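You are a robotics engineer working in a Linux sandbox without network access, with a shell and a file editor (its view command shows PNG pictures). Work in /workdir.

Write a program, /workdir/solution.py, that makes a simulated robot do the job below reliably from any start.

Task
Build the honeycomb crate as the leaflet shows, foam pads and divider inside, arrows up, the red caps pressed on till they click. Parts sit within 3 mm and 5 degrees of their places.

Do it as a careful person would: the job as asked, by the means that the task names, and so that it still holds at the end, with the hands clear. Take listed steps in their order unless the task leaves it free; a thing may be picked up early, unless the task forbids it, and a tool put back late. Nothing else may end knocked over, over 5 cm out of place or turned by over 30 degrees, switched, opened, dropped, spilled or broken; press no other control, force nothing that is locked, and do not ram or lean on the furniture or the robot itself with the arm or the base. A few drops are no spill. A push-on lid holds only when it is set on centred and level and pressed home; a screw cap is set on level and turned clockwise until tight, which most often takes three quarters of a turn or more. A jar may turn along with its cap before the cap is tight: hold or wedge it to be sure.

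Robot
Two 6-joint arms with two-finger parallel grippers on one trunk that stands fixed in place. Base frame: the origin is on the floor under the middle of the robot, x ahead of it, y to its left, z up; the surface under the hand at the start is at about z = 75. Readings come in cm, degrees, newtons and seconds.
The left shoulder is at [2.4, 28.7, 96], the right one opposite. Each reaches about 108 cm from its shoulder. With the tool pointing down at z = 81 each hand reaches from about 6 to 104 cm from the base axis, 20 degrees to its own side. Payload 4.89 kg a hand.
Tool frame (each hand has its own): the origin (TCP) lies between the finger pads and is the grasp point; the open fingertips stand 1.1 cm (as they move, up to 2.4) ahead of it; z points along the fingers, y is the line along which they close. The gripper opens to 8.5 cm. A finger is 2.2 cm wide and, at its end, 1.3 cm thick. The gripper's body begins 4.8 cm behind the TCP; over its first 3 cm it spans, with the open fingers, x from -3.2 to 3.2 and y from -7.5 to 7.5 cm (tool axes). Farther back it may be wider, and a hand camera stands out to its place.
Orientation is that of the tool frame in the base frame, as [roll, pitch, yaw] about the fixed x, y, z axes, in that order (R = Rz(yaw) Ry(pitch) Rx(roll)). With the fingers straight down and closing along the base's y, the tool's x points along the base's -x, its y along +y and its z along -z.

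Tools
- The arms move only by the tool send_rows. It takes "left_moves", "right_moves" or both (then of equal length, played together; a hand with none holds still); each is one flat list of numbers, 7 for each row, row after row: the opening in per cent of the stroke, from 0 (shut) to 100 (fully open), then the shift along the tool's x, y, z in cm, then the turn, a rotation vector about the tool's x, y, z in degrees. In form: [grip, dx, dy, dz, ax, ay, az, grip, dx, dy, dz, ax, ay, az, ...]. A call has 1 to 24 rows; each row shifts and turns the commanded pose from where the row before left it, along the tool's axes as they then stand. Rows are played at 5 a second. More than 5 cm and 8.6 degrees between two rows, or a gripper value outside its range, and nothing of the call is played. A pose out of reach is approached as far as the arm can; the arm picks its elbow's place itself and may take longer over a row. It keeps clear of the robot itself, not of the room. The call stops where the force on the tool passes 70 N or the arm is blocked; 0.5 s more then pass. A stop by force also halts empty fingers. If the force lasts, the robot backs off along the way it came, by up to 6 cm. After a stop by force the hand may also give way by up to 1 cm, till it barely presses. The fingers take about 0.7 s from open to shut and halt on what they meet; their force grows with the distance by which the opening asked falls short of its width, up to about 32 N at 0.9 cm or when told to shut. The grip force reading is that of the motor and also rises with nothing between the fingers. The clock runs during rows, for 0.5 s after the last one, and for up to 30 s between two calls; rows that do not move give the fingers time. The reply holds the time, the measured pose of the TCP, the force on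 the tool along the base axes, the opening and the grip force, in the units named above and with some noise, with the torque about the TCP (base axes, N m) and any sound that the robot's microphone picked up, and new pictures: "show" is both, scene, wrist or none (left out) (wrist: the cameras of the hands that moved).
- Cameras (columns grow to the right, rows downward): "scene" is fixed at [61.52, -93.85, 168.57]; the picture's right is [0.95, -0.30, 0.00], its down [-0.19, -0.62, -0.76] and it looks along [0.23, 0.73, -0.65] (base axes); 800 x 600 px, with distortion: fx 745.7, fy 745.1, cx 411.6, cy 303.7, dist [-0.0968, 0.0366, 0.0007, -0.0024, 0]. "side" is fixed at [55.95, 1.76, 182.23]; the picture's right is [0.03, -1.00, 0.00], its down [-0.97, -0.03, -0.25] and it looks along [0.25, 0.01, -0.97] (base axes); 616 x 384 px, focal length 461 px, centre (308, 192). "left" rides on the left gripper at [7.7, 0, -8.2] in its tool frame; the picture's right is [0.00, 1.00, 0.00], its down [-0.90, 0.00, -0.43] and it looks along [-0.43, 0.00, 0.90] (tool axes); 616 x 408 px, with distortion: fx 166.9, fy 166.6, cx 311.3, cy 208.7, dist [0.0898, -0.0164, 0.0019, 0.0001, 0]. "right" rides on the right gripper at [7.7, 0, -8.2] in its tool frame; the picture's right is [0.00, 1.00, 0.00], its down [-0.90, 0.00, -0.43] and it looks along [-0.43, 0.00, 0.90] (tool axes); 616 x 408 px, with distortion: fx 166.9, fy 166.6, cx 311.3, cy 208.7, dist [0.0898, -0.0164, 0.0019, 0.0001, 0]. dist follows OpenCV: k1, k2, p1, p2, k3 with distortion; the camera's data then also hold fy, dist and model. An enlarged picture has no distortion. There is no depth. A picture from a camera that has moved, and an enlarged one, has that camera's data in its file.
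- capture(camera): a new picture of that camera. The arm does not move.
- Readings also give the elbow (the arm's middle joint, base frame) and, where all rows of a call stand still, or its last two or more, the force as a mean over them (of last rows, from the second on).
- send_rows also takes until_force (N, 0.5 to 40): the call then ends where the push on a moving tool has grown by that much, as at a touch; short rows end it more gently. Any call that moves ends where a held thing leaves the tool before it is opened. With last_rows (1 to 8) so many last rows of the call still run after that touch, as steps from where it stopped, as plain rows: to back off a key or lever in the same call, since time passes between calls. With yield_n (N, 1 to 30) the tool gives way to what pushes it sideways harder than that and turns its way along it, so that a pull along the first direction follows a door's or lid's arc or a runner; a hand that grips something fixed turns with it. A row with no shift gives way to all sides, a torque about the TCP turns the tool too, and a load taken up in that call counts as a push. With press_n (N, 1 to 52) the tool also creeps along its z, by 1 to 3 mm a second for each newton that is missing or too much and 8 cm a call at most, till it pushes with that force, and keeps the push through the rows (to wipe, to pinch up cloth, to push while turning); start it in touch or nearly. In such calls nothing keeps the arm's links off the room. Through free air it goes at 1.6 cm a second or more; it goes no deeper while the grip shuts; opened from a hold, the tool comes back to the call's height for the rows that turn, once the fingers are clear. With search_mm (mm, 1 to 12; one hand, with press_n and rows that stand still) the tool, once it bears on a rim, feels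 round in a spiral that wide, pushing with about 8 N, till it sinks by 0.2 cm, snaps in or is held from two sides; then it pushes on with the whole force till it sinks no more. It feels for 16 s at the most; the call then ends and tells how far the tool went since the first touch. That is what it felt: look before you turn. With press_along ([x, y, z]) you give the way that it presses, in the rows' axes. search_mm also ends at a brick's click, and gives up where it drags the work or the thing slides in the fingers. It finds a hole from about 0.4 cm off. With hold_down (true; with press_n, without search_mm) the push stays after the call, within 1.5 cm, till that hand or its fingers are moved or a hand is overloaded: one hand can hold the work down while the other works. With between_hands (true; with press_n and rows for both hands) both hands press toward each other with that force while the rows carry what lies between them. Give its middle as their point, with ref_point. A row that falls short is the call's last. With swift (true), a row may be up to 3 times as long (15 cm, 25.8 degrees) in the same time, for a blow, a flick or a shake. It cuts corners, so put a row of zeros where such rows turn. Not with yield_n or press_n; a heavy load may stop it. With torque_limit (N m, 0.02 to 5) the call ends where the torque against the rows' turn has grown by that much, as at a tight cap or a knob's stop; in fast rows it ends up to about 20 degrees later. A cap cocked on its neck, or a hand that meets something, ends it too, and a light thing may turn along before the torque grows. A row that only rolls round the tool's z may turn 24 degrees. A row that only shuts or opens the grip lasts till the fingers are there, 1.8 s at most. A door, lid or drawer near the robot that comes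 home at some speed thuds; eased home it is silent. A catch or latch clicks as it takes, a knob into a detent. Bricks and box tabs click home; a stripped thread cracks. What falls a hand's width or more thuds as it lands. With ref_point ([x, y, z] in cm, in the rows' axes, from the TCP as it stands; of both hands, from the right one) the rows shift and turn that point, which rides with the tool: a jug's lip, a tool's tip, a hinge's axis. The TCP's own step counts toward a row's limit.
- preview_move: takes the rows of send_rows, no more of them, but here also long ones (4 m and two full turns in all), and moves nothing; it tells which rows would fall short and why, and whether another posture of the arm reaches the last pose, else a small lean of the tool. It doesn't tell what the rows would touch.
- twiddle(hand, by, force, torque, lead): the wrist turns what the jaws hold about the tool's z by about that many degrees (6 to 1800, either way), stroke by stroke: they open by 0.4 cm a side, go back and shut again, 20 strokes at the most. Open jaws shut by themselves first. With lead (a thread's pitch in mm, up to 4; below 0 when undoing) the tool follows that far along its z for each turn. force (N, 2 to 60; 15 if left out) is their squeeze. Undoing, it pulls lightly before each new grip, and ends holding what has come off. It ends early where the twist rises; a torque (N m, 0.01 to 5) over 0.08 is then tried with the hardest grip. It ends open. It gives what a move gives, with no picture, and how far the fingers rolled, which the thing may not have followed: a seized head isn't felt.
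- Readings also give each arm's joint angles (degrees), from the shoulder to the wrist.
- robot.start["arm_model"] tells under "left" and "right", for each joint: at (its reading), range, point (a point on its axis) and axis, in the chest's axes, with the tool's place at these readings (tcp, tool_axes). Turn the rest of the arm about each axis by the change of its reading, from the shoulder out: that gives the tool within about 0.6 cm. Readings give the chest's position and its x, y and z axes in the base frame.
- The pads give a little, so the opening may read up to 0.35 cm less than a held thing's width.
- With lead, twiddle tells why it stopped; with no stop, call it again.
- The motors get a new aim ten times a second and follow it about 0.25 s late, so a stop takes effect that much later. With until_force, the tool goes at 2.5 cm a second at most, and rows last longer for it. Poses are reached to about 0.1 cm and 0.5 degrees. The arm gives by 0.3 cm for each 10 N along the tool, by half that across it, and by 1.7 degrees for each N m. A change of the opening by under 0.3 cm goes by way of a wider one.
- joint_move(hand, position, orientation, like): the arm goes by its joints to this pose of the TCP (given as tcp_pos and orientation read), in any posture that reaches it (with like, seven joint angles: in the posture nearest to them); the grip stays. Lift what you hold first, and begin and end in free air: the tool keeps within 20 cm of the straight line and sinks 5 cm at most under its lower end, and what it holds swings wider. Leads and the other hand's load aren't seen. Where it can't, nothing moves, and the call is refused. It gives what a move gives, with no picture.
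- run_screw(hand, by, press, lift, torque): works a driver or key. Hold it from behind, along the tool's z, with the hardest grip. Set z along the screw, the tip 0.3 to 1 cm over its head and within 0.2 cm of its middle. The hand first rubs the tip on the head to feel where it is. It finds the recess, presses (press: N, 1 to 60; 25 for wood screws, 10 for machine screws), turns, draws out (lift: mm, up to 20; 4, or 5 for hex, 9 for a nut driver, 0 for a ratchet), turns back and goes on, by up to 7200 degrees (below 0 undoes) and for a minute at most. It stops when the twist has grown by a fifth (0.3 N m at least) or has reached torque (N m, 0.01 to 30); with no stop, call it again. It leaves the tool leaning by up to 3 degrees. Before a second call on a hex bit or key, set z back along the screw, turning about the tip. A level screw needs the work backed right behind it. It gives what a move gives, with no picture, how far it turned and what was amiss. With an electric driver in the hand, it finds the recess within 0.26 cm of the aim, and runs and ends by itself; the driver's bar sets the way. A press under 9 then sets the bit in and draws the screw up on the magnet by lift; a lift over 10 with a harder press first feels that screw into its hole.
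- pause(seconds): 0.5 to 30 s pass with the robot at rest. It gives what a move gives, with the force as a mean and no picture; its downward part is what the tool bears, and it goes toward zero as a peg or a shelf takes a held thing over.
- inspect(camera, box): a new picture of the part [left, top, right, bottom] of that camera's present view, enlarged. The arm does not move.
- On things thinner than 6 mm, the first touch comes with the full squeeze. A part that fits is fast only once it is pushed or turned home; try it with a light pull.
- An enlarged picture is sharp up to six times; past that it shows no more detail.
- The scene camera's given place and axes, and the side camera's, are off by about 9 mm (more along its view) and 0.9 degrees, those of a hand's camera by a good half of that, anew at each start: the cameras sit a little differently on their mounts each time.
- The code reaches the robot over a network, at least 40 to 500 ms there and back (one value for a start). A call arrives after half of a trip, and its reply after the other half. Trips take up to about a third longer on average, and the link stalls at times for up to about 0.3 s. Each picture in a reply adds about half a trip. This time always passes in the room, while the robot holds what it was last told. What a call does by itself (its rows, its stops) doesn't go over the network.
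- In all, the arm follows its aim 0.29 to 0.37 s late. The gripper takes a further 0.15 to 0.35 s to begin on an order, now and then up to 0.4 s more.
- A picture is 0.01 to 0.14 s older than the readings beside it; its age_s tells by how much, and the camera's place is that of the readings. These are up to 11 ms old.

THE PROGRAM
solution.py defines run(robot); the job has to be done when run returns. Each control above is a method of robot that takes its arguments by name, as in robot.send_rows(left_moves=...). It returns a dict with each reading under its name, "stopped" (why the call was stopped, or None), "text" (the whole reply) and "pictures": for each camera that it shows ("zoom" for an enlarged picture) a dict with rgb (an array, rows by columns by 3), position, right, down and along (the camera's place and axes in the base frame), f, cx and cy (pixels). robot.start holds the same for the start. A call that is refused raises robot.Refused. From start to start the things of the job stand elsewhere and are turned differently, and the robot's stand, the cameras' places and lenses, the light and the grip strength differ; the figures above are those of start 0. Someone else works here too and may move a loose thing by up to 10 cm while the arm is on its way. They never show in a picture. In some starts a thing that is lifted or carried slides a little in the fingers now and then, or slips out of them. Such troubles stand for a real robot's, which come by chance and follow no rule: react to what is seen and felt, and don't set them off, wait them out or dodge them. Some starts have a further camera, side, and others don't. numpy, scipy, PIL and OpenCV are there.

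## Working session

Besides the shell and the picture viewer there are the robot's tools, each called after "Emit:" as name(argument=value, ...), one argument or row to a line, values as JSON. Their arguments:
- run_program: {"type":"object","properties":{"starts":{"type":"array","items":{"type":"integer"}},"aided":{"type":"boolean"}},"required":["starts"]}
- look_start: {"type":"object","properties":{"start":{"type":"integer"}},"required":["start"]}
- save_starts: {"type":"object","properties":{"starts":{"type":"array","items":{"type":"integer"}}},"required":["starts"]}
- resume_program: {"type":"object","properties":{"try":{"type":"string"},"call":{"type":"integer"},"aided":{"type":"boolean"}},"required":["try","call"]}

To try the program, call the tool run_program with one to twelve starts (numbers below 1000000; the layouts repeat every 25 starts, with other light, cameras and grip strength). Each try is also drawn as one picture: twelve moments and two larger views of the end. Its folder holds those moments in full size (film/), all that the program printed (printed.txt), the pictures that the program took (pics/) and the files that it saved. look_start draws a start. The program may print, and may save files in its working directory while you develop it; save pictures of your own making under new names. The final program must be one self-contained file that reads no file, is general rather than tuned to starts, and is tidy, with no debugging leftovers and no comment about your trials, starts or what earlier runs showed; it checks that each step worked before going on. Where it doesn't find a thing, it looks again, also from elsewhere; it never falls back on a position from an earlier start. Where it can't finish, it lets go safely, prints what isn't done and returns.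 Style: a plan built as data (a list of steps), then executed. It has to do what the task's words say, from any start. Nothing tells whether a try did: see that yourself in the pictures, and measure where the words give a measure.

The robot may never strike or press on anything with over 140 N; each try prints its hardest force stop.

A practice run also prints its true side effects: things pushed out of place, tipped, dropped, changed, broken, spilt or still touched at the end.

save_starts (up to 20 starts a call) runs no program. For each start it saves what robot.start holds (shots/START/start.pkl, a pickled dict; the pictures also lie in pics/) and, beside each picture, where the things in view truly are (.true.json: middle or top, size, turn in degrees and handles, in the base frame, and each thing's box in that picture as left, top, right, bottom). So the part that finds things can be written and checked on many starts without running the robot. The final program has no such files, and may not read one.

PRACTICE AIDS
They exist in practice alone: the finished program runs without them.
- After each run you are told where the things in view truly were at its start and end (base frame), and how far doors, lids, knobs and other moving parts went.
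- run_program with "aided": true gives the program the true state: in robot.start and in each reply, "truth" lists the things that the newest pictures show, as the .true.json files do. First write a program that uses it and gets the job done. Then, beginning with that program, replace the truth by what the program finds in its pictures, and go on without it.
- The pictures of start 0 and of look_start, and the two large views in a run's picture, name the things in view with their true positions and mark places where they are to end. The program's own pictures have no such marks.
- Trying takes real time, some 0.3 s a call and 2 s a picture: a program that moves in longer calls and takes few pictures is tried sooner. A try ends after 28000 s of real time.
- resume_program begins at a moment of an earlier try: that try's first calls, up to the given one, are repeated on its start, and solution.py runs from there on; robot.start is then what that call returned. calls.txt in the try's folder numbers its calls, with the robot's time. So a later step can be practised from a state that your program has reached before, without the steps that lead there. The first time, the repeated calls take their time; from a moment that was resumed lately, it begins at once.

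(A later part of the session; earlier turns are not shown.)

```bash
cd /workdir && cat src/c_vision.py
```

```text
# ---------------------------------------------------------------- pictures

DIRECTIONS = 8              # edges are sorted by so many directions
COARSE = 4                  # pixels to a cell of the map of what is in the way


@dataclass
class Camera:
    """A hand camera: how it sits on its mount, and the colour that it gives to grey."""
    error: np.ndarray = field(default_factory=lambda: np.zeros(6))
    balance: np.ndarray = field(default_factory=lambda: np.ones(3, np.float32))

    def adapt(self, rgb):
        pixels = rgb.reshape(-1, 3).astype(np.float32)
        high, low = pixels.max(1), pixels.min(1)
        grey = np.median(pixels[(high > 50) & (high < 235) & (low > 0.68 * high)], axis=0)
        self.balance = grey.mean() / grey


class View:
    """An undistorted picture, with the pose of the hand that took it."""

    def __init__(self, picture, camera, tool, body):
        self.camera, self.tool, self.body = camera, tool, body
        self.rgb = picture['rgb'].astype(np.float32) * camera.balance / 255
        self.focal, self.centre = picture['f'], np.array([picture['cx'], picture['cy']])
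        self.size = np.array(self.rgb.shape[1::-1])
        self.colours, self.distances = {}, {}

    @property
    def pose(self):
        return self.tool @ CAMERA @ twist(self.camera.error)

    def project(self, points, pose=None):
        local = apply(inv(self.pose if pose is None else pose), points)
        return local[:, :2] / np.maximum(local[:, 2:], 0.1) * self.focal + self.centre

    @cached_property
    def tones(self):
        return cv2.GaussianBlur(self.rgb, (0, 0), 0.8)

    @cached_property
    def slopes(self):
        eased = np.sqrt(self.tones + 0.01)
        return [cv2.Sobel(eased, cv2.CV_32F, *order) / 8 for order in ((1, 0), (0, 1))]

    @cached_property
    def faint(self):
        """The weakest slope that counts as an edge rather than as grain."""
        return max(0.004, 3.5 * float(np.percentile(np.hypot(*self.slopes).mean(2), 30)))

    def colour(self, name):
        if name not in self.colours:
            smooth = cv2.GaussianBlur(self.rgb, (0, 0), 1.0)
            hue, strength, value = cv2.split(cv2.cvtColor(smooth, cv2.COLOR_RGB2HSV))
            plain = (strength < 0.25) & (value > 0.15)
            bench = np.percentile(value[plain], 30) if plain.any() else 1.0
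            self.colours[name] = {
                'card': (hue > 13) & (hue < 56) & (strength > 0.3),
                'red': ((hue < 13) | (hue > 335)) & (strength > 0.4) & (value > 0.08),
                'blue': (hue > 195) & (hue < 270) & (strength > 0.22),
                'white': plain & (value > 1.2 * bench),
                'pale': (strength < 0.55) & (value > 0.12)}[name]
        return self.colours[name]

    def edge_distances(self, colour):
        """For each direction, how far each pixel is from an edge that borders on the colour."""
        if colour not in self.distances:
            dx, dy = self.slopes
            channel = (dx ** 2 + dy ** 2).argmax(2)[..., None]
            dx, dy = (np.take_along_axis(d, channel, 2)[..., 0] for d in (dx, dy))
            scale = 100 / self.faint
            edges = cv2.Canny((dx * scale).astype(np.int16), (dy * scale).astype(np.int16),
                              100, 180, L2gradient=True) > 0
            edges &= cv2.dilate(self.colour(colour).astype(np.uint8), np.ones((7, 7))) > 0
            direction = np.arctan2(dx, -dy) * DIRECTIONS / math.pi
            maps = []
            for index in range(DIRECTIONS):
                off = np.abs((direction - index + DIRECTIONS / 2) % DIRECTIONS - DIRECTIONS / 2)
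                maps.append(cv2.distanceTransform((~(edges & (off < 1))).astype(np.uint8),
                                                  cv2.DIST_L2, 5))
            self.distances[colour] = np.array(maps).clip(max=1000)
        return self.distances[colour]

    def free_depth(self, others):
        """How far the camera sees, cell by cell, before the robot or the other boxes."""
        columns, rows = -(-self.size // COARSE)
        pixels = (np.mgrid[:rows, :columns].reshape(2, -1).T[:, ::-1] + 0.5) * COARSE
        rays = np.c_[(pixels - self.centre) / self.focal, np.ones(len(pixels))]
        boxes = Boxes.join([self.body, *others]).at(inv(self.pose))
        depth = boxes.first_hits(np.zeros(3), rays).clip(max=1e4).reshape(rows, columns)
        return cv2.erode(depth.astype(np.float32), np.ones((3, 3)))

    def nearest_edges(self, pixels, normals, reach):
        """The offset along each normal of the likeliest edge within reach, or nan."""
        steps = np.arange(-reach - 2, reach + 2.1, 0.5)
        profile = 0
        for aside in (-2, -1, 0, 1, 2):
            start = pixels + aside * normals[:, ::-1] * (1, -1)
            spots = (start[:, None] + normals[:, None] * steps[:, None]).astype(np.float32)
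            profile = profile + cv2.remap(self.tones, spots, None, cv2.INTER_LINEAR,
                                          borderMode=cv2.BORDER_REPLICATE) / 5
        slope = gaussian_filter1d(profile, 1.0, axis=1, order=1) ** 2
        slope = np.sqrt((slope / (profile.mean(1, keepdims=True) + 0.01)).mean(2))
        before, here, after = slope[:, :-2], slope[:, 1:-1], slope[:, 2:]
        peak = (here >= before) & (here > after) & (here > 0.6 * self.faint)
        peak &= np.abs(steps[1:-1]) <= reach
        merit = peak * np.sqrt(here) * np.exp(-(steps[1:-1] / reach) ** 2)
        best = np.arange(len(pixels)), merit.argmax(1)
        bend = np.minimum(before[best] - 2 * here[best] + after[best], -1e-9)
        offset = steps[1:-1][best[1]] + 0.25 * (before[best] - after[best]) / bend
        return np.where(peak[best], offset, np.nan)


# ---------------------------------------------------------------- fitting shapes to pictures

@dataclass
class Fit:
    pose: np.ndarray
    edges: float            # share of the edges in view that the pictures show
    colour: float           # share of the surface in view that has the right colour

    @property
    def merit(self):
        return self.edges + 0.5 * self.colour

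    @property
    def good(self):
        return self.edges > 0.55 and self.colour > 0.45


class Matcher:
    """Compares poses of one shape with some views, in which the other boxes may hide it."""

    def __init__(self, shape, views, others=()):
        self.shape, self.views = shape, views
        self.depths = [view.free_depth(others) for view in views]

    def sight(self, view, free, local, points):
        """Pixels, depths and visibility of the points, for each pose in the camera's frame."""
        x, y, z = (local[:, :3] @ np.c_[points, np.ones(len(points))].T.astype(np.float32)
                   ).swapaxes(0, 1)
        depth = np.maximum(z, 0.1)
        u, v = x / depth * view.focal + view.centre[0], y / depth * view.focal + view.centre[1]
        seen = (z > 1) & (u > 3) & (v > 3) & (u < view.size[0] - 4) & (v < view.size[1] - 4)
        u, v = ((w + 0.5).astype(np.int32) * seen for w in (u, v))
        seen &= depth < free[v // COARSE, u // COARSE] + 0.5
        return u, v, (x / depth, y / depth, depth), seen

    @staticmethod
    def facing(local, points, normals):
        eyes = -np.einsum('nji,nj->ni', local[:, :3, :3], local[:, :3, 3])
        return eyes @ normals.T.astype(np.float32) > (points * normals).sum(1)

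    def contours(self, local, some):
        shape = self.shape
        left = self.facing(local, shape.points[some], shape.left[some])
        right = self.facing(local, shape.points[some], shape.right[some])
        return (left ^ right) | (left & right & shape.sharp[some])

    def colour_share(self, poses):
        shape, right, count = self.shape, 0.0, 2.0
        for view, free in zip(self.views, self.depths):
            local = (inv(view.pose) @ poses).astype(np.float32)
            u, v, _, seen = self.sight(view, free, local, shape.skin)
            seen &= self.facing(local, shape.skin, shape.normals)
            right = right + (seen & view.colour(shape.colour)[v, u]).sum(1)
            count = count + seen.sum(1)
        return right / count

    def edge_share(self, poses, tolerance, some):
        shape, near, count = self.shape, 0.0, 1e-6
        for view, free in zip(self.views, self.depths):
            local = (inv(view.pose) @ poses).astype(np.float32)
            u, v, (x, y, z), seen = self.sight(view, free, local, shape.points[some])
            contour = self.contours(local, some)
            dx, dy, dz = (local[:, :3, :3] @ shape.along[some].T.astype(np.float32)).swapaxes(0, 1)
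            direction = np.rint(np.arctan2(dy - y * dz, dx - x * dz) * (DIRECTIONS / math.pi))
            off = view.edge_distances(shape.colour)[direction.astype(np.int32) % DIRECTIONS, v, u]
            near = near + ((seen & contour) / (1 + (off / (1 + tolerance * view.focal / z)) ** 2)
                           ).sum(1)
            count = count + (contour * (0.15 + 0.85 * seen)).sum(1)
        return near / count

    def rate(self, poses, tolerance, some=slice(400)):
        batches = np.array_split(poses, 1 + len(poses) // 2000)
        return np.concatenate([self.edge_share(batch, tolerance, some)
                               + 0.5 * self.colour_share(batch) for batch in batches])

    def search(self, pose, pivot, spread, tries=1500):
        """The best rated pose within the spread of shifts and turns about the pivot frame."""
        spread = np.asarray(spread, float)
        grain = np.r_[1, 1, 1, np.full(3, 57 / self.shape.radius)] * (spread > 0)
        free = spread > 0
        first = np.clip((np.prod(spread[free] / grain[free]) / tries) ** (1 / free.sum()), 0.08, 1)

        def poses(steps):
            return pivot @ twist(steps) @ inv(pivot) @ pose

        flock = RANDOM.uniform(-1, 1, (tries, 6)) * spread
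        flock[:tries // 5] *= RANDOM.uniform(0, 0.3, (tries // 5, 1))
        for tolerance in np.geomspace(first, 0.03, 7):
            order = np.argsort(-self.rate(poses(flock), tolerance))
            flock = flock[order[:40]]
            a, b, c = (flock[RANDOM.integers(len(flock), size=240)] for _ in range(3))
            jitter = RANDOM.normal(size=a.shape) * RANDOM.uniform(0, 1, (240, 1)) * tolerance
            young = a + RANDOM.uniform(0, 0.7, (240, 1)) * (b - c) + jitter * grain
            flock = np.r_[flock, young.clip(-spread, spread)]
        return poses(flock[0])

    def matches(self, view, free, pose, reach):
        """The shape's points in view, the edges found for them and the normals of these."""
        shape = self.shape
        local = (inv(view.pose) @ pose)[None].astype(np.float32)
        seen = self.sight(view, free, local, shape.points)[3][0] & self.contours(local, ...)[0]
        seen[seen] = ~shape.hides(inv(local[0])[:3, 3], shape.points[seen])
        points = shape.points[seen]
        pixels = view.project(apply(pose, points))
        along = view.project(apply(pose, points + 0.05 * shape.along[seen])) - pixels
        normals = unit(along)[:, ::-1] * (1, -1)
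        offsets = view.nearest_edges(pixels, normals, reach) if len(points) else np.zeros(0)
        found = np.isfinite(offsets)
        edges = pixels + normals * offsets[:, None]
        return points[found], edges[found], normals[found], len(points)

    def all_matches(self, pose, reach):
        return [self.matches(view, free, pose, reach)
                for view, free in zip(self.views, self.depths)]

    def misfit(self, matches, pose, cameras=None):
        cameras = cameras or [view.pose for view in self.views]
        return np.concatenate([((view.project(apply(pose, points), camera) - edges) * normals
                                ).sum(1) for view, camera, (points, edges, normals, _)
                               in zip(self.views, cameras, matches)])

    def polish(self, pose, pivot, spread):
        """Moves the pose onto the nearest edges, to a fraction of a pixel."""
        spread = np.asarray(spread, float)
        basis = np.diag(spread)[spread > 0]

        def moved(amounts):
            return pivot @ twist(amounts @ basis) @ inv(pivot) @ pose

        amounts = np.zeros(len(basis))
        for reach in (4, 3, 2):
            matches = self.all_matches(moved(amounts), reach)
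            amounts = least_squares(lambda a: np.r_[self.misfit(matches, moved(a)), a], amounts,
                                    loss='cauchy', f_scale=reach / 3, max_nfev=8).x
        return self.judge(moved(amounts))

    def judge(self, pose):
        matches = self.all_matches(pose, 2)
        close = np.abs(self.misfit(matches, pose)) < 1.6
        return Fit(pose, close.sum() / (4 + sum(match[3] for match in matches)),
                   float(self.colour_share(pose[None])[0]))

    def fit(self, pose, spread, pivot=None, tries=1500):
        """The pose near the given one that the views show; by default it turns on the spot."""
        if pivot is None:
            pivot = shift(*apply(pose, self.shape.middle))
        return self.polish(self.search(pose, pivot, spread, tries), pivot, spread)

    def discover(self, seeds, spread, count):
        """Fits from the most promising of many poses that lie well apart, the best first."""
        share = np.concatenate([self.colour_share(batch)
                                for batch in np.array_split(seeds, 1 + len(seeds) // 20000)])
        seeds = seeds[np.argsort(-share)[:min(30000, max(1, (share > 0.5).sum()))]]
        seeds = seeds[np.argsort(-self.rate(seeds, max(spread[:2]) / 3, slice(120)))]
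        corners = self.shape.solids.corners()[0]
        fits = []
        while len(seeds) and len(fits) < count:
            fits.append(self.fit(seeds[0], spread, tries=500))
            moves = (seeds - seeds[0])[:, :3] @ np.c_[corners, np.ones(8)].T
            seeds = seeds[np.linalg.norm(moves, axis=1).max(1) > max(spread[:2])]
        return sorted(fits, key=lambda fit: -fit.merit)


def calibrate(camera, views, base):
    """Finds how the camera sits on its hand from views of the base; returns the base's fit."""
    matchers = [Matcher(BASE, [view]) for view in views]
    fits = [matcher.fit(base, (2.5, 2.5, 2.5, 0, 0, 3), tries=3000) for matcher in matchers]
    fits = [matcher.polish(fit.pose, base, (1, 1, 1, 1, 1, 1))
            for matcher, fit in zip(matchers, fits)]
    matches = [matcher.all_matches(fit.pose, 2)[0] for matcher, fit in zip(matchers, fits)]
    together = Matcher(BASE, views)

    def placed(values):
        return base @ twist([*values[6:9], 0, 0, values[9]])

    def misfit(values):
        cameras = [view.tool @ CAMERA @ twist(values[:6]) for view in views]
        return np.r_[together.misfit(matches, placed(values), cameras), 0.2 * values[:6]]

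    values = np.r_[camera.error, np.zeros(4)]
    for reach in (6, 3, 2, 2):
        values = least_squares(misfit, values, loss='cauchy', f_scale=reach / 2).x
        camera.error = values[:6]
        together = Matcher(BASE, views)
        matches = together.all_matches(placed(values), max(2, reach / 2))
    return together.judge(placed(values))
```

```bash
cd /workdir && cat src/d_hands.py src/e_grips.py
```

```text
# ---------------------------------------------------------------- the hands

WIDE = 8.5                  # the gripper's full opening


@dataclass(eq=False)
class Thing:
    shape: Shape
    pose: np.ndarray        # where it is, or last rested
    home: np.ndarray        # where it was at the start
    state: str = 'loose'    # loose, held, lost or built

    @property
    def boxes(self):
        return self.shape.solids.at(self.pose)

    @property
    def middle(self):
        return apply(self.pose, self.shape.middle)


@dataclass
class Load:
    """A thing in the fingers, and its pose in the tool's frame."""
    thing: Thing
    hold: np.ndarray
    width: float


class Link:
    """The line to the robot: keeps the last readings and what was heard."""

    def __init__(self, robot):
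        self.robot, self.readings, self.clicks = robot, robot.start, 0

    def play(self, side, rows, **guards):
        moves = {f'{side}_moves': [float(value) for row in rows for value in row]}
        self.readings = self.robot.send_rows(**moves, **guards)
        sounds = [line for line in self.readings['text'].splitlines() if line.startswith('heard')]
        self.clicks += any(word in line for line in sounds for word in ('snap', 'click'))
        return self.readings['stopped']


class Hand:
    """One arm: what it can reach, the room that it takes, and its moves."""

    def __init__(self, link, side):
        self.link, self.side, self.sign = link, side, 1 if side == 'left' else -1
        self.camera, self.lens, self.load = Camera(), link.readings['pictures'][side], None
        self.camera.adapt(self.lens['rgb'])
        self.aim, self.grip = self.pose, min(self.opening, WIDE)
        model = link.readings['arm_model'][side]
        points, axes = np.array(model['point']), unit(np.array(model['axis']))
        self.shoulder = points[0] + link.readings['chest position']
        self.upper_arm = np.linalg.norm(np.cross(points[3] - points[1], axes[1]))
        self.forearm = np.linalg.norm(np.cross(points[4] - points[3], axes[1]))
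        self.offset = (points[5] - points[0]) @ axes[1]
        self.wrist = abs((points[6] - points[5]) @ axes[5])
        self.length = abs((model['tcp'] - points[5]) @ axes[6])

    @property
    def pose(self):
        pose = shift(*self.link.readings[f'{self.side}_tcp_pos'])
        angles = self.link.readings[f'{self.side}_orientation']
        pose[:3, :3] = Rotation.from_euler('xyz', angles, degrees=True).as_matrix()
        return pose

    @property
    def opening(self):
        return self.link.readings[f'{self.side}_width']

    @property
    def force(self):
        return np.array(self.link.readings[f'{self.side}_ft_force'])

    def knuckles(self, poses):
        """The frames where the first two wrist axes cross: x along the second, y the first."""
        wrist = poses[:, :3, 3] - self.length * poses[:, :3, 2]
        x, y, _ = (wrist - self.shoulder).T
        bearing = np.arctan2(y, x) - np.arcsin(self.offset / np.maximum(np.hypot(x, y), 20))
        across = np.c_[-np.sin(bearing), np.cos(bearing), 0 * x]
        out = unit(np.cross(poses[:, :3, 2], across))
        frames = np.tile(np.eye(4), (len(poses), 1, 1))
        frames[:, :3] = np.stack([out, across, np.cross(out, across), wrist - self.wrist * out], 2)
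        return frames

    def rolls(self, poses):
        out = self.knuckles(poses)[:, :3, 0]
        return np.degrees(np.arctan2((poses[:, :3, 1] * out).sum(1),
                                     -(poses[:, :3, 0] * out).sum(1)))

    def slack(self, poses):
        """How much reach is left at each pose; negative where the arm cannot take it."""
        knuckles = self.knuckles(poses)
        span = np.linalg.norm(np.cross(knuckles[:, :3, 3] - self.shoulder, knuckles[:, :3, 1]),
                              axis=1)
        sideways = np.abs((poses[:, :3, 2] * knuckles[:, :3, 1]).sum(1))
        allowed = (np.abs(self.rolls(poses)) < 166) & (sideways < 0.87) & (span > 25)
        return np.where(allowed, self.upper_arm + self.forearm - 0.5 - span, -9.0)

    def body(self, poses, opening):
        """The boxes of the gripper, the wrist and the forearm at each pose."""
        knuckles = self.knuckles(poses)
        across = knuckles[:, :3, 1]
        joint = knuckles[:, :3, 3] - self.offset * across
        span = np.linalg.norm(joint - self.shoulder, axis=1, keepdims=True)
        back = (self.shoulder - joint) / span
        cosine = ((span ** 2 + self.forearm ** 2 - self.upper_arm ** 2)
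                  / (2 * span * self.forearm)).clip(-1, 1)
        to_elbow = cosine * back + np.sqrt(1 - cosine ** 2) * np.cross(across, back)
        forearms = knuckles.copy()
        forearms[:, :3] = np.stack([to_elbow, across, np.cross(to_elbow, across), joint], 2)
        housings = Boxes.spanning((-6, 10, -4, 4, -4, 4), (-4, 4, 0, 19 * self.sign, -4, 4))
        return Boxes.join([gripper_boxes(opening).at(poses), housings.at(knuckles),
                           Boxes.spanning((0, self.forearm + 5, -5, 5, -5, 5)).at(forearms)])

    @property
    def boxes(self):
        body = self.body(self.pose[None], self.opening)
        return Boxes(body.frames[0], body.half)

    def play(self, rows, **guards):
        """Plays the rows; tells whether they were cut short. Notices a load that is lost."""
        stopped = None
        for first in range(0, len(rows), 24):
            stopped = self.link.play(self.side, rows[first:first + 24], **guards)
            if stopped:
                self.aim = self.pose
                break
        if self.load and (self.opening < self.load.width - 0.7 or 'left the' in (stopped or '')):
            thing, self.load = self.load.thing, None
            thing.state = 'lost'
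            raise Trouble(f'the {thing.shape.name} slipped out of the fingers')
        return bool(stopped)

    def move(self, *waypoints, step=3.0, **guards):
        """Goes straight from waypoint to waypoint; tells whether the move was cut short."""
        self.aim[:3, 3] = self.pose[:3, 3]
        grip, rows = min(100, 100 * self.grip / WIDE), []
        for waypoint in waypoints:
            rows += [[grip, 0, 0, 0, 0, 0, 0]] if rows else []
            for pose in between(self.aim, waypoint, step, 7.0):
                change, self.aim = inv(self.aim) @ pose, pose
                rows.append([grip, *change[:3, 3], *rotation_vector(change)])
        return self.play(rows, **guards)

    def feel(self, *waypoints, force=6):
        """A slow move that ends at a touch; tells whether it did."""
        return self.move(*waypoints, step=0.5, until_force=force)

    def settle(self, goal, point=(0, 0, 0)):
        """Creeps on till the given point of the tool is where the goal puts it."""
        for _ in range(5):
            error = apply(goal, point) - apply(self.pose, point)
            if np.abs(error).max() < 0.06:
                break
            nudged = goal.copy()
            nudged[:3, 3] = self.pose[:3, 3] + error
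            if self.feel(nudged):
                break

    def set_grip(self, opening):
        self.grip = opening
        self.play([[min(100, 100 * opening / WIDE), 0, 0, 0, 0, 0, 0]])

    def picture(self, points, body):
        """An enlarged view of the points, or of all that the camera sees if there are none."""
        size = np.array(self.lens['rgb'].shape[1::-1])
        low, high = np.zeros(2), size
        local = apply(inv(self.pose @ CAMERA @ twist(self.camera.error)), points)
        local = local[local[:, 2] > 1]
        if len(local):
            slopes = (local[:, :2] / local[:, 2:]).clip(-2, 2)
            squared = (slopes ** 2).sum(1, keepdims=True).clip(max=4)
            k1, k2 = self.lens['dist'][:2]
            pixels = slopes * (1 + k1 * squared + k2 * squared ** 2) * self.lens['f']
            pixels += self.lens['cx'], self.lens['cy']
            low = (pixels.min(0) - 6).clip(0, size - 60)
            high = (pixels.max(0) + 6).clip(low + 60, size)
        reply = self.link.robot.inspect(camera=self.side, box=[int(v) for v in (*low, *high)])
        return View(reply['pictures']['zoom'], self.camera, self.pose, body)


# ---------------------------------------------------------------- ways to hold and to set the parts

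@dataclass
class Handling:
    """How a kind of part is held and set in its place."""
    width: float            # between the fingers
    opening: float          # of the fingers around it
    entry: float            # height over its place at which it meets its guides
    drop: float             # height over its place at which it is let go
    tools: np.ndarray       # the tool's poses in the part's frame
    costs: np.ndarray       # how poor each of them is


def handling(shape, width, opening, entry, sites, sides=(0, 180), tilts=range(-20, 61, 5), drop=0):
    """Each site is a frame to close on, how far the fingertips pass it, and a cost."""
    tools, costs = [], []
    for (site, depth, cost), side in itertools.product(sites, sides):
        fan = twist([[0, 0, 0, 0, 180 - tilt, 0] for tilt in tilts])
        tools.append(site @ turn(z=side) @ fan @ shift(z=depth - fingertip(width)))
        costs.append(np.full(len(fan), cost))
    tools, costs = np.concatenate(tools), np.concatenate(costs)
    fits = gripper_boxes(opening).at(tools).gaps(shape.solids) > 0.1
    return Handling(width, opening, entry, drop, tools[fits], costs[fits])


def board_handling(shape, entry):
    sites = [(shift(x, 0, shape.size[2] - depth), 0, 0.06 * abs(x) + 0.8 * (2.8 - depth))
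             for x in (0, 1.2, -1.2, 2.4, -2.4, 3.6, -3.6, 5, -5)
             for depth in (2.8, 2.4, 2.0, 1.6, 1.2)]
    return handling(shape, 1.0, 2.0, entry, sites)


HANDLING = {
    PAD: handling(PAD, 4.8, 6.6, RAIL_HEIGHT, [
        (shift(x, 0, z) @ turn(x=roll), 0, 0.1 * abs(x) + 0.05 * abs(roll) + z)
        for x in (0, 2.5, -2.5) for z in (0.8, 1.0, 1.25) for roll in (0, 6, -6, 12, -12)],
        tilts=range(-10, 31, 5), drop=0.5),
    POST: handling(POST, 3.1, 4.8, PEG_HEIGHT, [
        (turn(z=side) @ shift(0, across, z), 1.8, 0.15 * (8.2 - z))
        for side, across in ((0, 0.55), (-90, 0.55)) for z in (8.2, 7.0, 5.5)],
        tilts=range(-120, 121, 5)),
    DIVIDER: board_handling(DIVIDER, RAIL_HEIGHT),
    LONG_WALL: board_handling(LONG_WALL, WALL_HEIGHT),
    SHORT_WALL: board_handling(SHORT_WALL, WALL_HEIGHT),
    LID: handling(LID, 4.0, 6.2, PIN_TOP - WALL_HEIGHT, [
        (shift(x, 0, z), 0, 0.25 * abs(x) + 0.5 * z)
        for x in (0, 2, -2, 4, -4) for z in (2.1, 2.6)]),
    CAP: handling(CAP, 2.8, 4.6, PIN_TOP - WALL_HEIGHT - LID_THICKNESS, [
        (shift(z=1.0), depth, 2 * (0.7 - depth)) for depth in (0.7, 0.55, 0.4, 0.25, 0.1, -0.05)],
        sides=range(0, 360, 15), tilts=[*range(-10, 51, 5), -135, -90, -45, 90, 135]),
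}


@dataclass
class Grasp:
    hand: Hand
    thing: Thing
    tool: np.ndarray        # in the thing's frame
    goal: np.ndarray        # where the thing is to go
    cost: float


def way_up(tools):
    """The most upward direction in which fingers slide off what lies between them."""
    closing = tools[..., :3, 1]
    return unit(UP - closing * closing[..., 2:])


def raised(tools, heights):
    tools = tools.copy()
    tools[..., :3, 3] += way_up(tools) * np.asarray(heights)[..., None]
    return tools


def hovering(tools, shape, poses):
    """The tool poses raised till the fingertips are clear above the part."""
    top = (poses[..., 2:3, :3] @ shape.vertices.T).max((-1, -2)) + poses[..., 2, 3]
    tips = tools[..., 2, 3] + 2.4 * tools[..., 2, 2] - 1.1 * np.abs(tools[..., 2, 0])
    return raised(tools, top + 2.0 - tips)


def viewpoint(point, azimuth, tilt, distance, above=18):
    """The tool pose whose camera has the point that many degrees above its axis."""
    tool = leaning(azimuth, tilt)
    return shift(*(point - apply(tool @ CAMERA @ turn(x=above), (0, 0, distance)))) @ tool
```

```bash
cd /workdir && cat src/f_cell.py src/z_tmp.py dev/wrap.py dev/t.py
```

```text
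# ---------------------------------------------------------------- the work cell: ways and looks

BENCH_GUESS = 75.0
TALLEST = 14.0              # no part on the bench stands higher
ROOM_ON_THE_LEFT = 53.0     # from the base to the room's wall
APPROACH = 2.5              # a part pauses this far above its guides, to be looked at


def resting(shape, centre, extent, floor, step):
    """Poses of a shape that stands on the floor, on a grid around the centre."""
    xs, ys = (np.arange(-half, half + step, step) for half in extent)
    count = 1 if shape is CAP else round(6.3 * shape.radius / shape.turns / step / 1.3)
    count = 12 if shape is POST else count
    yaws = np.arange(count) * 360 / shape.turns / count
    x, y, yaw = (grid.ravel() for grid in np.meshgrid(xs + centre[0], ys + centre[1], yaws))
    return twist(np.c_[x, y, 0 * x + floor, 0 * x, 0 * x, yaw]).astype(np.float32)


def around(point, radius, height=0.0):
    """Points that outline a round region, for the framing of a picture."""
    return np.array(barrel((radius, -height / 2), (radius, height / 2), sides=8)) + point


class Cell:
    """What is known of the bench, and how the hands get about over it and look at it."""

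    def __init__(self, robot):
        self.link = Link(robot)
        self.hands = [Hand(self.link, side) for side in ('left', 'right')]
        self.base, self.things, self.fixtures = None, [], []
        self.bench = BENCH_GUESS

    def other(self, hand):
        return self.hands[hand is self.hands[0]]

    def nearer_hand(self, point):
        return min(self.hands, key=lambda hand: np.linalg.norm(hand.shoulder - point))

    def solids(self, *without):
        things = [thing for thing in [self.base, *self.things] if thing and thing not in without]
        return self.fixtures + [thing.boxes for thing in things
                                if thing.state in ('loose', 'built')]

    def obstacles(self, hand, *without, blind=False):
        """All that the hand must not touch; blind keeps it above any part that may be anywhere."""
        room = [(30, 200, -150, 150, 0, self.bench + blind * TALLEST)]
        if self.base:
            room += [(-50, 200, self.base.pose[1, 3] + ROOM_ON_THE_LEFT, 150, 0, 200)]
        return Boxes.join([Boxes.spanning(*room), self.other(hand).boxes, *self.solids(*without)])

    def clearance(self, hand, poses, obstacles, openings, load=None):
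        gaps = np.min([hand.body(poses, opening).gaps(obstacles) for opening in openings], axis=0)
        if load:
            gaps = np.minimum(gaps, load.thing.shape.solids.at(poses @ load.hold).gaps(obstacles))
        return np.where(hand.slack(poses) > 0, gaps, -9.0)

    def route(self, hand, goal, opening, blind):
        """Waypoints that lead up, over and down to the goal, in reach and well clear of all."""
        obstacles = self.obstacles(hand, blind=blind)
        openings = [hand.opening] if hand.load else {round(hand.opening, 1), opening}

        def gaps(poses):
            return self.clearance(hand, poses, obstacles, openings, hand.load)

        def column(pose):
            poses = twist(np.outer(np.arange(0, 30, 1.5), (0, 0, 1, 0, 0, 0))) @ pose
            room = gaps(poses)
            passable = np.cumprod(room >= min(0.2, room[0] - 0.05)).astype(bool)
            return poses[passable], room[passable]

        def least_gap(waypoints):
            legs = [between(a, b, 1.5, 4.0) for a, b in zip(waypoints, waypoints[1:])]
            poses = np.concatenate([waypoints[:1], *legs])
            return gaps(poses).min() if hand.slack(poses).min() > 0 else -9.0

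        def detour(a, b):
            middle = (a[:3, 3] + b[:3, 3]) / 2 + RANDOM.uniform((-22, -12, -3), (3, 12, 14))
            azimuth = heading(middle - hand.shoulder) + RANDOM.uniform(-60, 60)
            return [a, shift(*middle) @ leaning(azimuth, RANDOM.uniform(0, 35)), b]

        rise, fall = column(hand.pose), column(goal)
        for margin in (2.0, 1.2, 0.6):
            starts, ends = (poses[room >= margin] for poses, room in (rise, fall))
            pairs = sorted(([a, b] for a in starts for b in ends),
                           key=lambda pair: pair[0][2, 3] + pair[1][2, 3]
                           + np.linalg.norm(pair[0][:3, 3] - pair[1][:3, 3]))
            detours = [detour(*pairs[i]) for i in RANDOM.integers(len(pairs) or 1, size=80)
                       if pairs]
            for waypoints in pairs + detours:
                if least_gap(waypoints) >= margin:
                    return waypoints + [goal]
        raise Trouble('there is no free way for the hand')

    def travel(self, hand, goal, opening=WIDE, blind=False):
        if max(difference(hand.pose, goal)) < 0.7 and (hand.load or hand.grip == opening):
            return
        waypoints = self.route(hand, goal, opening, blind)
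        if not hand.load:
            hand.grip = opening
        if hand.move(*waypoints):
            raise Trouble(f'the {hand.side} hand was stopped on its way')

    def park(self, hand, blind=False):
        self.travel(hand, shift(52, 32 * hand.sign, self.bench + 33) @ leaning(0, 0), blind=blind)

    def watch(self, hand, blind=False):
        """Stands the hand back to its own side, with its camera on the crate."""
        crate = apply(self.base.pose, (0, 0, WALL_HEIGHT))
        self.travel(hand, viewpoint(crate, -55 * hand.sign, 42, 46, above=6), blind=blind)

    def picture(self, hand, points):
        return hand.picture(points, Boxes.join([arm.boxes for arm in self.hands]))

    def look(self, point, radius, count, blind=False, without=()):
        """Views of a region from sides that differ as much as reach and the way of sight allow."""
        hand = self.nearer_hand(point)
        self.watch(self.other(hand), blind)
        near = max(19.0, 1.4 * radius)
        poses = np.array([viewpoint(point, azimuth, tilt, distance)
                          for azimuth in range(-120, 121, 20) for tilt in (-10, 5, 20, 35)
                          for distance in (near, near + 6, near + 13)])
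        poses = poses[self.clearance(hand, poses, self.obstacles(hand, blind=blind), [WIDE]) > 2.5]
        eyes = (poses @ CAMERA)[:, :3, 3]
        spots = around(point + UP, radius / 2)[::2]
        solids = Boxes.join(self.solids(*without))
        merit = np.array([(solids.first_hits(eye, spots - eye) > 1).mean() for eye in eyes])
        merit -= 0.015 * np.linalg.norm(eyes - point, axis=1) + RANDOM.uniform(0, 0.1, len(eyes))
        rays = unit(eyes - point)
        novelty, views = 0.8 * rays[:, 2], []
        for _ in range(min(count + 3, len(poses))):
            best = np.argmax(merit + novelty)
            spread = np.minimum(np.linalg.norm(rays - rays[best], axis=1), 0.8)
            novelty = np.minimum(novelty, spread) if views else spread
            merit[best] = -9
            try:
                self.travel(hand, poses[best], blind=blind)
            except Trouble:
                continue
            views.append(self.picture(hand, around(point, radius, min(radius, 12))))
            if len(views) == count:
                return views
        raise Trouble('there is no place to look from')

    def find_base(self):
        """Finds the base, and calibrates both cameras on it."""
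        for hand in self.hands:
            self.park(hand, blind=True)
        for ahead, aside, hand in itertools.product((72, 55), (8, 30), self.hands):
            spot = np.array([ahead, aside * hand.sign, self.bench])
            self.travel(hand, viewpoint(spot, 0, 12, 40), blind=True)
            view = self.picture(hand, np.zeros((0, 3)))
            seeds = resting(BASE, spot, (25, 40), self.bench + DECK_HEIGHT, 1.5)
            fit = Matcher(BASE, [view]).discover(seeds, (2, 2, 2, 0, 0, 8), 4)[0]
            if fit.good and fit.edges > 0.75:
                break
            self.park(hand, blind=True)
        else:
            raise Trouble('the base is not to be seen')
        pose = fit.pose @ turn(z=180 * (fit.pose[1, 0] < 0))
        found = []
        for hand in (hand, self.other(hand)):
            found.append(self.calibrate_on(hand, pose))
            pose = found[-1]
            self.park(hand, blind=True)
        if difference(*found)[0] > 0.3:
            raise Trouble('the two cameras do not agree on where the base is')
        pose = between(*found, np.inf, difference(*found)[1] / 1.5 + 1e-9)[0]
        self.base, self.bench = Thing(BASE, pose, pose, 'built'), pose[2, 3] - DECK_HEIGHT

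    def calibrate_on(self, hand, base):
        stations = [(0, 25, 24), (-75, 28, 24), (-95, 0, 24), (-30, -12, 27), (0, 3, 27),
                    (75, 0, 24), (60, 18, 25)]
        deck = apply(base, block(-14, 14, -10.7, 10.7, -1, 1))
        views = []
        for azimuth, tilt, distance in stations:
            pose = viewpoint(base[:3, 3], azimuth * hand.sign, tilt, distance, above=20)
            try:
                self.travel(hand, pose, blind=True)
            except Trouble:
                continue
            views.append(self.picture(hand, deck))
        fit = calibrate(hand.camera, views, base) if len(views) > 3 else None
        if not fit or fit.edges < 0.7:
            raise Trouble(f'the {hand.side} camera cannot be calibrated on the base')
        return fit.pose

    def overlaps(self, shape, pose):
        known = [thing.boxes for thing in [self.base, *self.things] if thing.state != 'lost']
        return shape.solids.at(pose).gaps(Boxes.join(known))[0] < -0.4

    def spot_parts(self, shape, views, centre, extent, count):
        """Up to count parts of a shape that stand in the region as they do at the start."""
        held_up = shape is POST or shape in BOARDS
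        step = {LID: 1.5, PAD: 1.2, POST: 0.9}.get(shape, 0.7)
        seeds = resting(shape, centre, extent, self.bench + held_up * HOLDER_HEIGHT, step)
        spread = (step * 1.3, step * 1.3, 0, 0, 0, {CAP: 0, POST: 25}.get(shape, 8))
        found = []
        for fit in Matcher(shape, views, self.solids()).discover(seeds, spread, 6 * count + 4):
            if fit.good and len(found) < count and not self.overlaps(shape, fit.pose):
                found.append(Thing(shape, fit.pose, fit.pose))
                self.things.append(found[-1])
        return found

    def find_parts(self, needed):
        """Looks over the bench on both sides of the base till all the needed parts are found."""
        def missing(shape):
            return needed.count(shape) - sum(thing.shape is shape for thing in self.things)

        centre = np.r_[self.base.pose[:2, 3], self.bench + 2]
        stations = [(10, 30), (17, 3), (3, -28), (0, 22), (20, -15), (22, 30), (-4, -30), (5, -45)]
        for ahead, aside in stations:
            if any(map(missing, needed)):
                point = centre + (ahead, aside, 0)
                views = self.look(point, 19, 3, blind=True)
                for shape in (LID, PAD, CAP, POST, LONG_WALL, SHORT_WALL, DIVIDER):
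                    if missing(shape):
                        self.spot_parts(shape, views, point, (17, 15), missing(shape))
        lacking = sorted({shape.name for shape in needed if missing(shape)})
        if lacking:
            raise Trouble(f'not found on the bench: {", ".join(lacking)}')
        for thing in self.things:
            if thing.shape is POST:
                spans = (-3, 3, -3, 3, -HOLDER_HEIGHT, 0), (-0.5, 0.5, -0.5, 0.5, 0, PEG_HEIGHT)
            elif thing.shape in BOARDS:
                spans = ((-11, 11, -2, 2, -HOLDER_HEIGHT, 0), (-9, 9, 0.6, 1.1, 0, 1.5),
                         (-9, 9, -0.6, -1.1, 0, 1.5))
            else:
                continue
            self.fixtures.append(Boxes.spanning(*spans).at(thing.pose))


def run(robot):
    cell = Cell(robot)
    cell.find_base()
    cell.find_parts([PAD]*2+[POST]*4+[CAP]*4+[LID,DIVIDER]+[LONG_WALL,SHORT_WALL]*2)

# ======================= development wrapper (not part of the final program)
import pickle as _pk, time as _tm, traceback as _tb
np.set_printoptions(precision=2,suppress=True,linewidth=170)
class _D: views=[]; fits=[]; n=0; truth=None; t0=_tm.process_time(); cell=None
def _show(T): return np.r_[T[:3,3],Rotation.from_matrix(T[:3,:3]).as_euler('xyz',degrees=True)]
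class _Robot:
    def __init__(s,r): s.r=r; s.start=r.start
    def __getattr__(s,name):
        def call(**kw):
            out=getattr(s.r,name)(**kw); _D.n+=1
            if name=='inspect': _D.truth=out.get('truth')
            if name=='send_rows':
                h='left' if 'left_moves' in kw else 'right'
                heard=[l for l in out['text'].split('\n') if l.startswith('heard')]
                F=np.array(out[h+'_ft_force'])
                _D.log.write(f"{_D.n} t={out['clock']} {h} rows={len(kw[h+'_moves'])//7} {kw.get('until_force','')} p={out[h+'_tcp_pos']} o={out[h+'_orientation']} w={out[h+'_width']} F={F} {out['stopped'] or ''} {heard or ''}\n"); _D.log.flush()
                if heard or (out['stopped'] and 'until_force' not in kw) or np.linalg.norm(F)>20: print(f'  #{_D.n}',h,out[h+'_tcp_pos'],F,(out['stopped'] or '')[:70],heard)
            return out
        return call
_vi=View.__init__
def _view_init(self,picture,camera,tool,body):
    _vi(self,picture,camera,tool,body); self.id=len(_D.views); self.truth=_D.truth
    _D.views.append(dict(pic={k:v for k,v in picture.items() if k!='rgb'},tool=tool,body=(body.frames,body.half),balance=camera.balance,error=camera.error.copy(),truth=_D.truth,call=_D.n,side=[h.side for h in _D.cell.hands if h.camera is camera][0]))
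    cv2.imwrite(f'v{self.id}.png',picture['rgb'][:,:,::-1])
View.__init__=_view_init
_ci=Cell.__init__
def _cell_init(self,robot): _D.cell=self; _ci(self,robot)
Cell.__init__=_cell_init
_NAMES={'post':'corner post','cap':'corner cap','pad':'foam pad','lid':'crate lid','divider':'white divider'}
def _err(shape,pose,views):
    c=apply(pose,shape.middle); ts=[]
    for v in views:
        t=v.truth or []; t=t['things'] if isinstance(t,dict) else t
        ts+=[x for x in t if x['name']==_NAMES.get(shape.name,shape.name)]
    if not ts: return ''
    t=min(ts,key=lambda t:np.linalg.norm(c-t['centre'])); return f"err {c-t['centre']} tilt {tilt_of(pose):.1f}/{t['tilt']}"
_mi=Matcher.__init__
def _m_init(self,shape,views,others=()): _mi(self,shape,views,others); self.others=others
Matcher.__init__=_m_init
_mf=Matcher.fit; _md=Matcher.discover
def _rec(self,kind,f,**kw):
    _D.fits.append(dict(kind=kind,shape=self.shape.name,views=[v.id for v in self.views],errors=[v.camera.error.copy() for v in self.views],others=[(b.frames,b.half) for b in self.others],result=f.pose,edges=f.edges,colour=f.colour,call=_D.n,**kw))
    _D.log.write(f'   fit{len(_D.fits)-1} {kind} {self.shape.name} v{[v.id for v in self.views]} {_show(f.pose)} e={f.edges:.2f} c={f.colour:.2f} {_err(self.shape,f.pose,self.views)}\n')
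def _m_fit(self,pose,spread,pivot=None,tries=1500):
    f=_mf(self,pose,spread,pivot,tries)
    if not getattr(self,'quiet',0): _rec(self,'fit',f,pose=pose,spread=spread,pivot=pivot,tries=tries)
    return f
def _m_disc(self,seeds,spread,count):
    self.quiet=1; fs=_md(self,seeds,spread,count); self.quiet=0
    for f in fs[:6]:
        if f is fs[0] or f.good: _rec(self,'discover',f,spread=spread)
    return fs
Matcher.fit=_m_fit; Matcher.discover=_m_disc
_run=run
def run(robot):
    _D.log=open('log.txt','w')
    try: _run(_Robot(robot))
    except Exception: print(_tb.format_exc()[-1500:])
    finally:
        c=_D.cell
        _pk.dump(dict(views=_D.views,fits=_D.fits,cams={h.side:(h.camera.error,h.camera.balance) for h in c.hands},base=c.base.pose if c.base else None,things=[(t.shape.name,t.pose,t.home,t.state) for t in c.things]),open('rec.pkl','wb'))
        print('calls',_D.n,'pictures',len(_D.views),'cpu',round(_tm.process_time()-_D.t0),'clock',c.link.readings['clock'])
import sys,glob,pickle,time
src=''.join(open(f).read() for f in sorted(glob.glob('/workdir/src/[a-z]_*.py')))
exec(compile(src,'sol','exec'),globals())
np.set_printoptions(precision=3,suppress=True,linewidth=170)
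def tool_of(st,h):
    T=np.eye(4); T[:3,3]=st[h+'_tcp_pos']; T[:3,:3]=Rotation.from_euler('xyz',st[h+'_orientation'],degrees=True).as_matrix(); return T
def load(f,h,cam):
    d=pickle.load(open(f,'rb')); st=d['state']
    body=Boxes.join([gripper_boxes(st[k+'_width']).at(tool_of(st,k)) for k in ('left','right')])
    v=View(d['pic'],cam,tool_of(st,h),body); v.st=st; v.raw=d['pic']['rgb']; return v
def overlay(m,pose,i=0,sc=2,shade=True):
    v=m.views[i]; im=(np.clip(v.rgb,0,1)**.8*255).astype(np.uint8)[:,:,::-1].copy()
    im=cv2.resize(im,None,fx=sc,fy=sc,interpolation=cv2.INTER_CUBIC)
    shape=m.shape; local=(inv(v.pose)@pose)[None].astype(np.float32)
    seen=m.sight(v,m.depths[i],local,shape.points)[3][0]&m.contours(local,...)[0]
    seen[seen]=~shape.hides(inv(local[0])[:3,3],shape.points[seen])
    pts,edges,normals,n=m.matches(v,m.depths[i],pose,2)
    ok={tuple(p) for p,e,nn in zip(pts,edges,normals) if abs((v.project(apply(pose,[p]))[0]-e)@nn)<1.6}
    for p,q in zip(shape.points[seen],v.project(apply(pose,shape.points[seen]))):
        cv2.circle(im,tuple(int(x) for x in ((q+.5)*sc-.5)*16),int(16*max(1,sc*.6)),(0,255,0) if tuple(p) in ok else (255,0,255),-1,cv2.LINE_AA,4)
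    if shade:
        d=cv2.resize(m.depths[i],None,fx=COARSE*sc,fy=COARSE*sc,interpolation=cv2.INTER_NEAREST)[:im.shape[0],:im.shape[1]]
        cs,_=cv2.findContours((d<1000).astype(np.uint8),cv2.RETR_LIST,cv2.CHAIN_APPROX_SIMPLE); cv2.drawContours(im,cs,-1,(255,255,0),1)
    return im
def sheet(ims,nc,out='/tmp/m2.png',names=None):
    h=max(i.shape[0] for i in ims); w=max(i.shape[1] for i in ims)
    c=np.zeros(((len(ims)+nc-1)//nc*h,nc*w,3),np.uint8)
    for k,i in enumerate(ims):
        y,x=k//nc*h,k%nc*w; c[y:y+i.shape[0],x:x+i.shape[1]]=i
        if names: cv2.putText(c,names[k],(x+4,y+14),0,.5,(0,255,255),1)
    cv2.imwrite(out,c)
def show(T): return np.r_[T[:3,3],Rotation.from_matrix(T[:3,:3]).as_euler('xyz',degrees=True)]
def geofit(make,x0,sets,reaches=(8,5,3,2,2),prior=1.):
    """make(x)->list of convex bodies with stable vertex order; sets=[(views,pose)]"""
    x=np.array(x0,float)
    for reach in reaches:
        sh=make(x); V0=np.concatenate([h.points for h in sh.hulls]); data=[]
        # express each sample as a blend of its edge's two vertices
        E=[]; off=0
        for h in sh.hulls:
            for a,b,*_ in Shape.edges_of(h):
                ia=off+np.argmin(np.linalg.norm(h.points-a,axis=1)); ib=off+np.argmin(np.linalg.norm(h.points-b,axis=1)); E.append((ia,ib))
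            off+=len(h.points)
        E=np.array(E); A,B=V0[E[:,0]],V0[E[:,1]]
        for views,pose in sets:
            m=Matcher(sh,views)
            for v,(p,e,n,c) in zip(views,m.all_matches(pose,reach)):
                t=(((p[:,None]-A)*(B-A)).sum(2)/((B-A)**2).sum(1)).clip(0,1)
                k=np.linalg.norm(A+t[...,None]*(B-A)-p[:,None],axis=2).argmin(1)
                data.append((v,pose,E[k],t[np.arange(len(p)),k][:,None],e,n))
        def res(y):
            V=np.concatenate([h.points for h in make(y).hulls])
            return np.concatenate([((v.project(apply(pose,V[k[:,0]]*(1-t)+V[k[:,1]]*t))-e)*n).sum(1) for v,pose,k,t,e,n in data]+[(y-x0)*prior])
        r=least_squares(res,x,loss='cauchy',f_scale=reach/3,diff_step=1e-4,max_nfev=10); x=r.x
        print(x,len(r.fun),np.median(np.abs(r.fun)).round(2))
    return x
cams={h:Camera(e) for h,e in pickle.load(open('/workdir/dev/cams0.pkl','rb')).items()}
def L(n,run='007'):
    f=f'runs/{run}_start0/{n}.pkl'
    d=pickle.load(open(f,'rb')); pos=np.array(d['pic']['position'])
    h=min(('left','right'),key=lambda h:np.linalg.norm(np.array(d['state'][h+'_tcp_pos'])-pos))
    return load(f,h,cams[h])
def wire(v,boxes,im=None,sc=1,col=(0,255,255)):
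    if im is None:
        im=(np.clip(v.rgb,0,1)**.5*255).astype(np.uint8)[:,:,::-1].copy(); im=cv2.resize(im,None,fx=sc,fy=sc,interpolation=cv2.INTER_CUBIC)
    for c in boxes.corners():
        loc=apply(inv(v.pose),c); q=(v.project(c)+.5)*sc-.5
        for i in range(8):
            for b in (1,2,4):
                if not i&b and min(loc[i,2],loc[i|b,2])>.5: cv2.line(im,tuple(int(x) for x in q[i]),tuple(int(x) for x in q[i|b]),col,1,cv2.LINE_AA)
    return im
```

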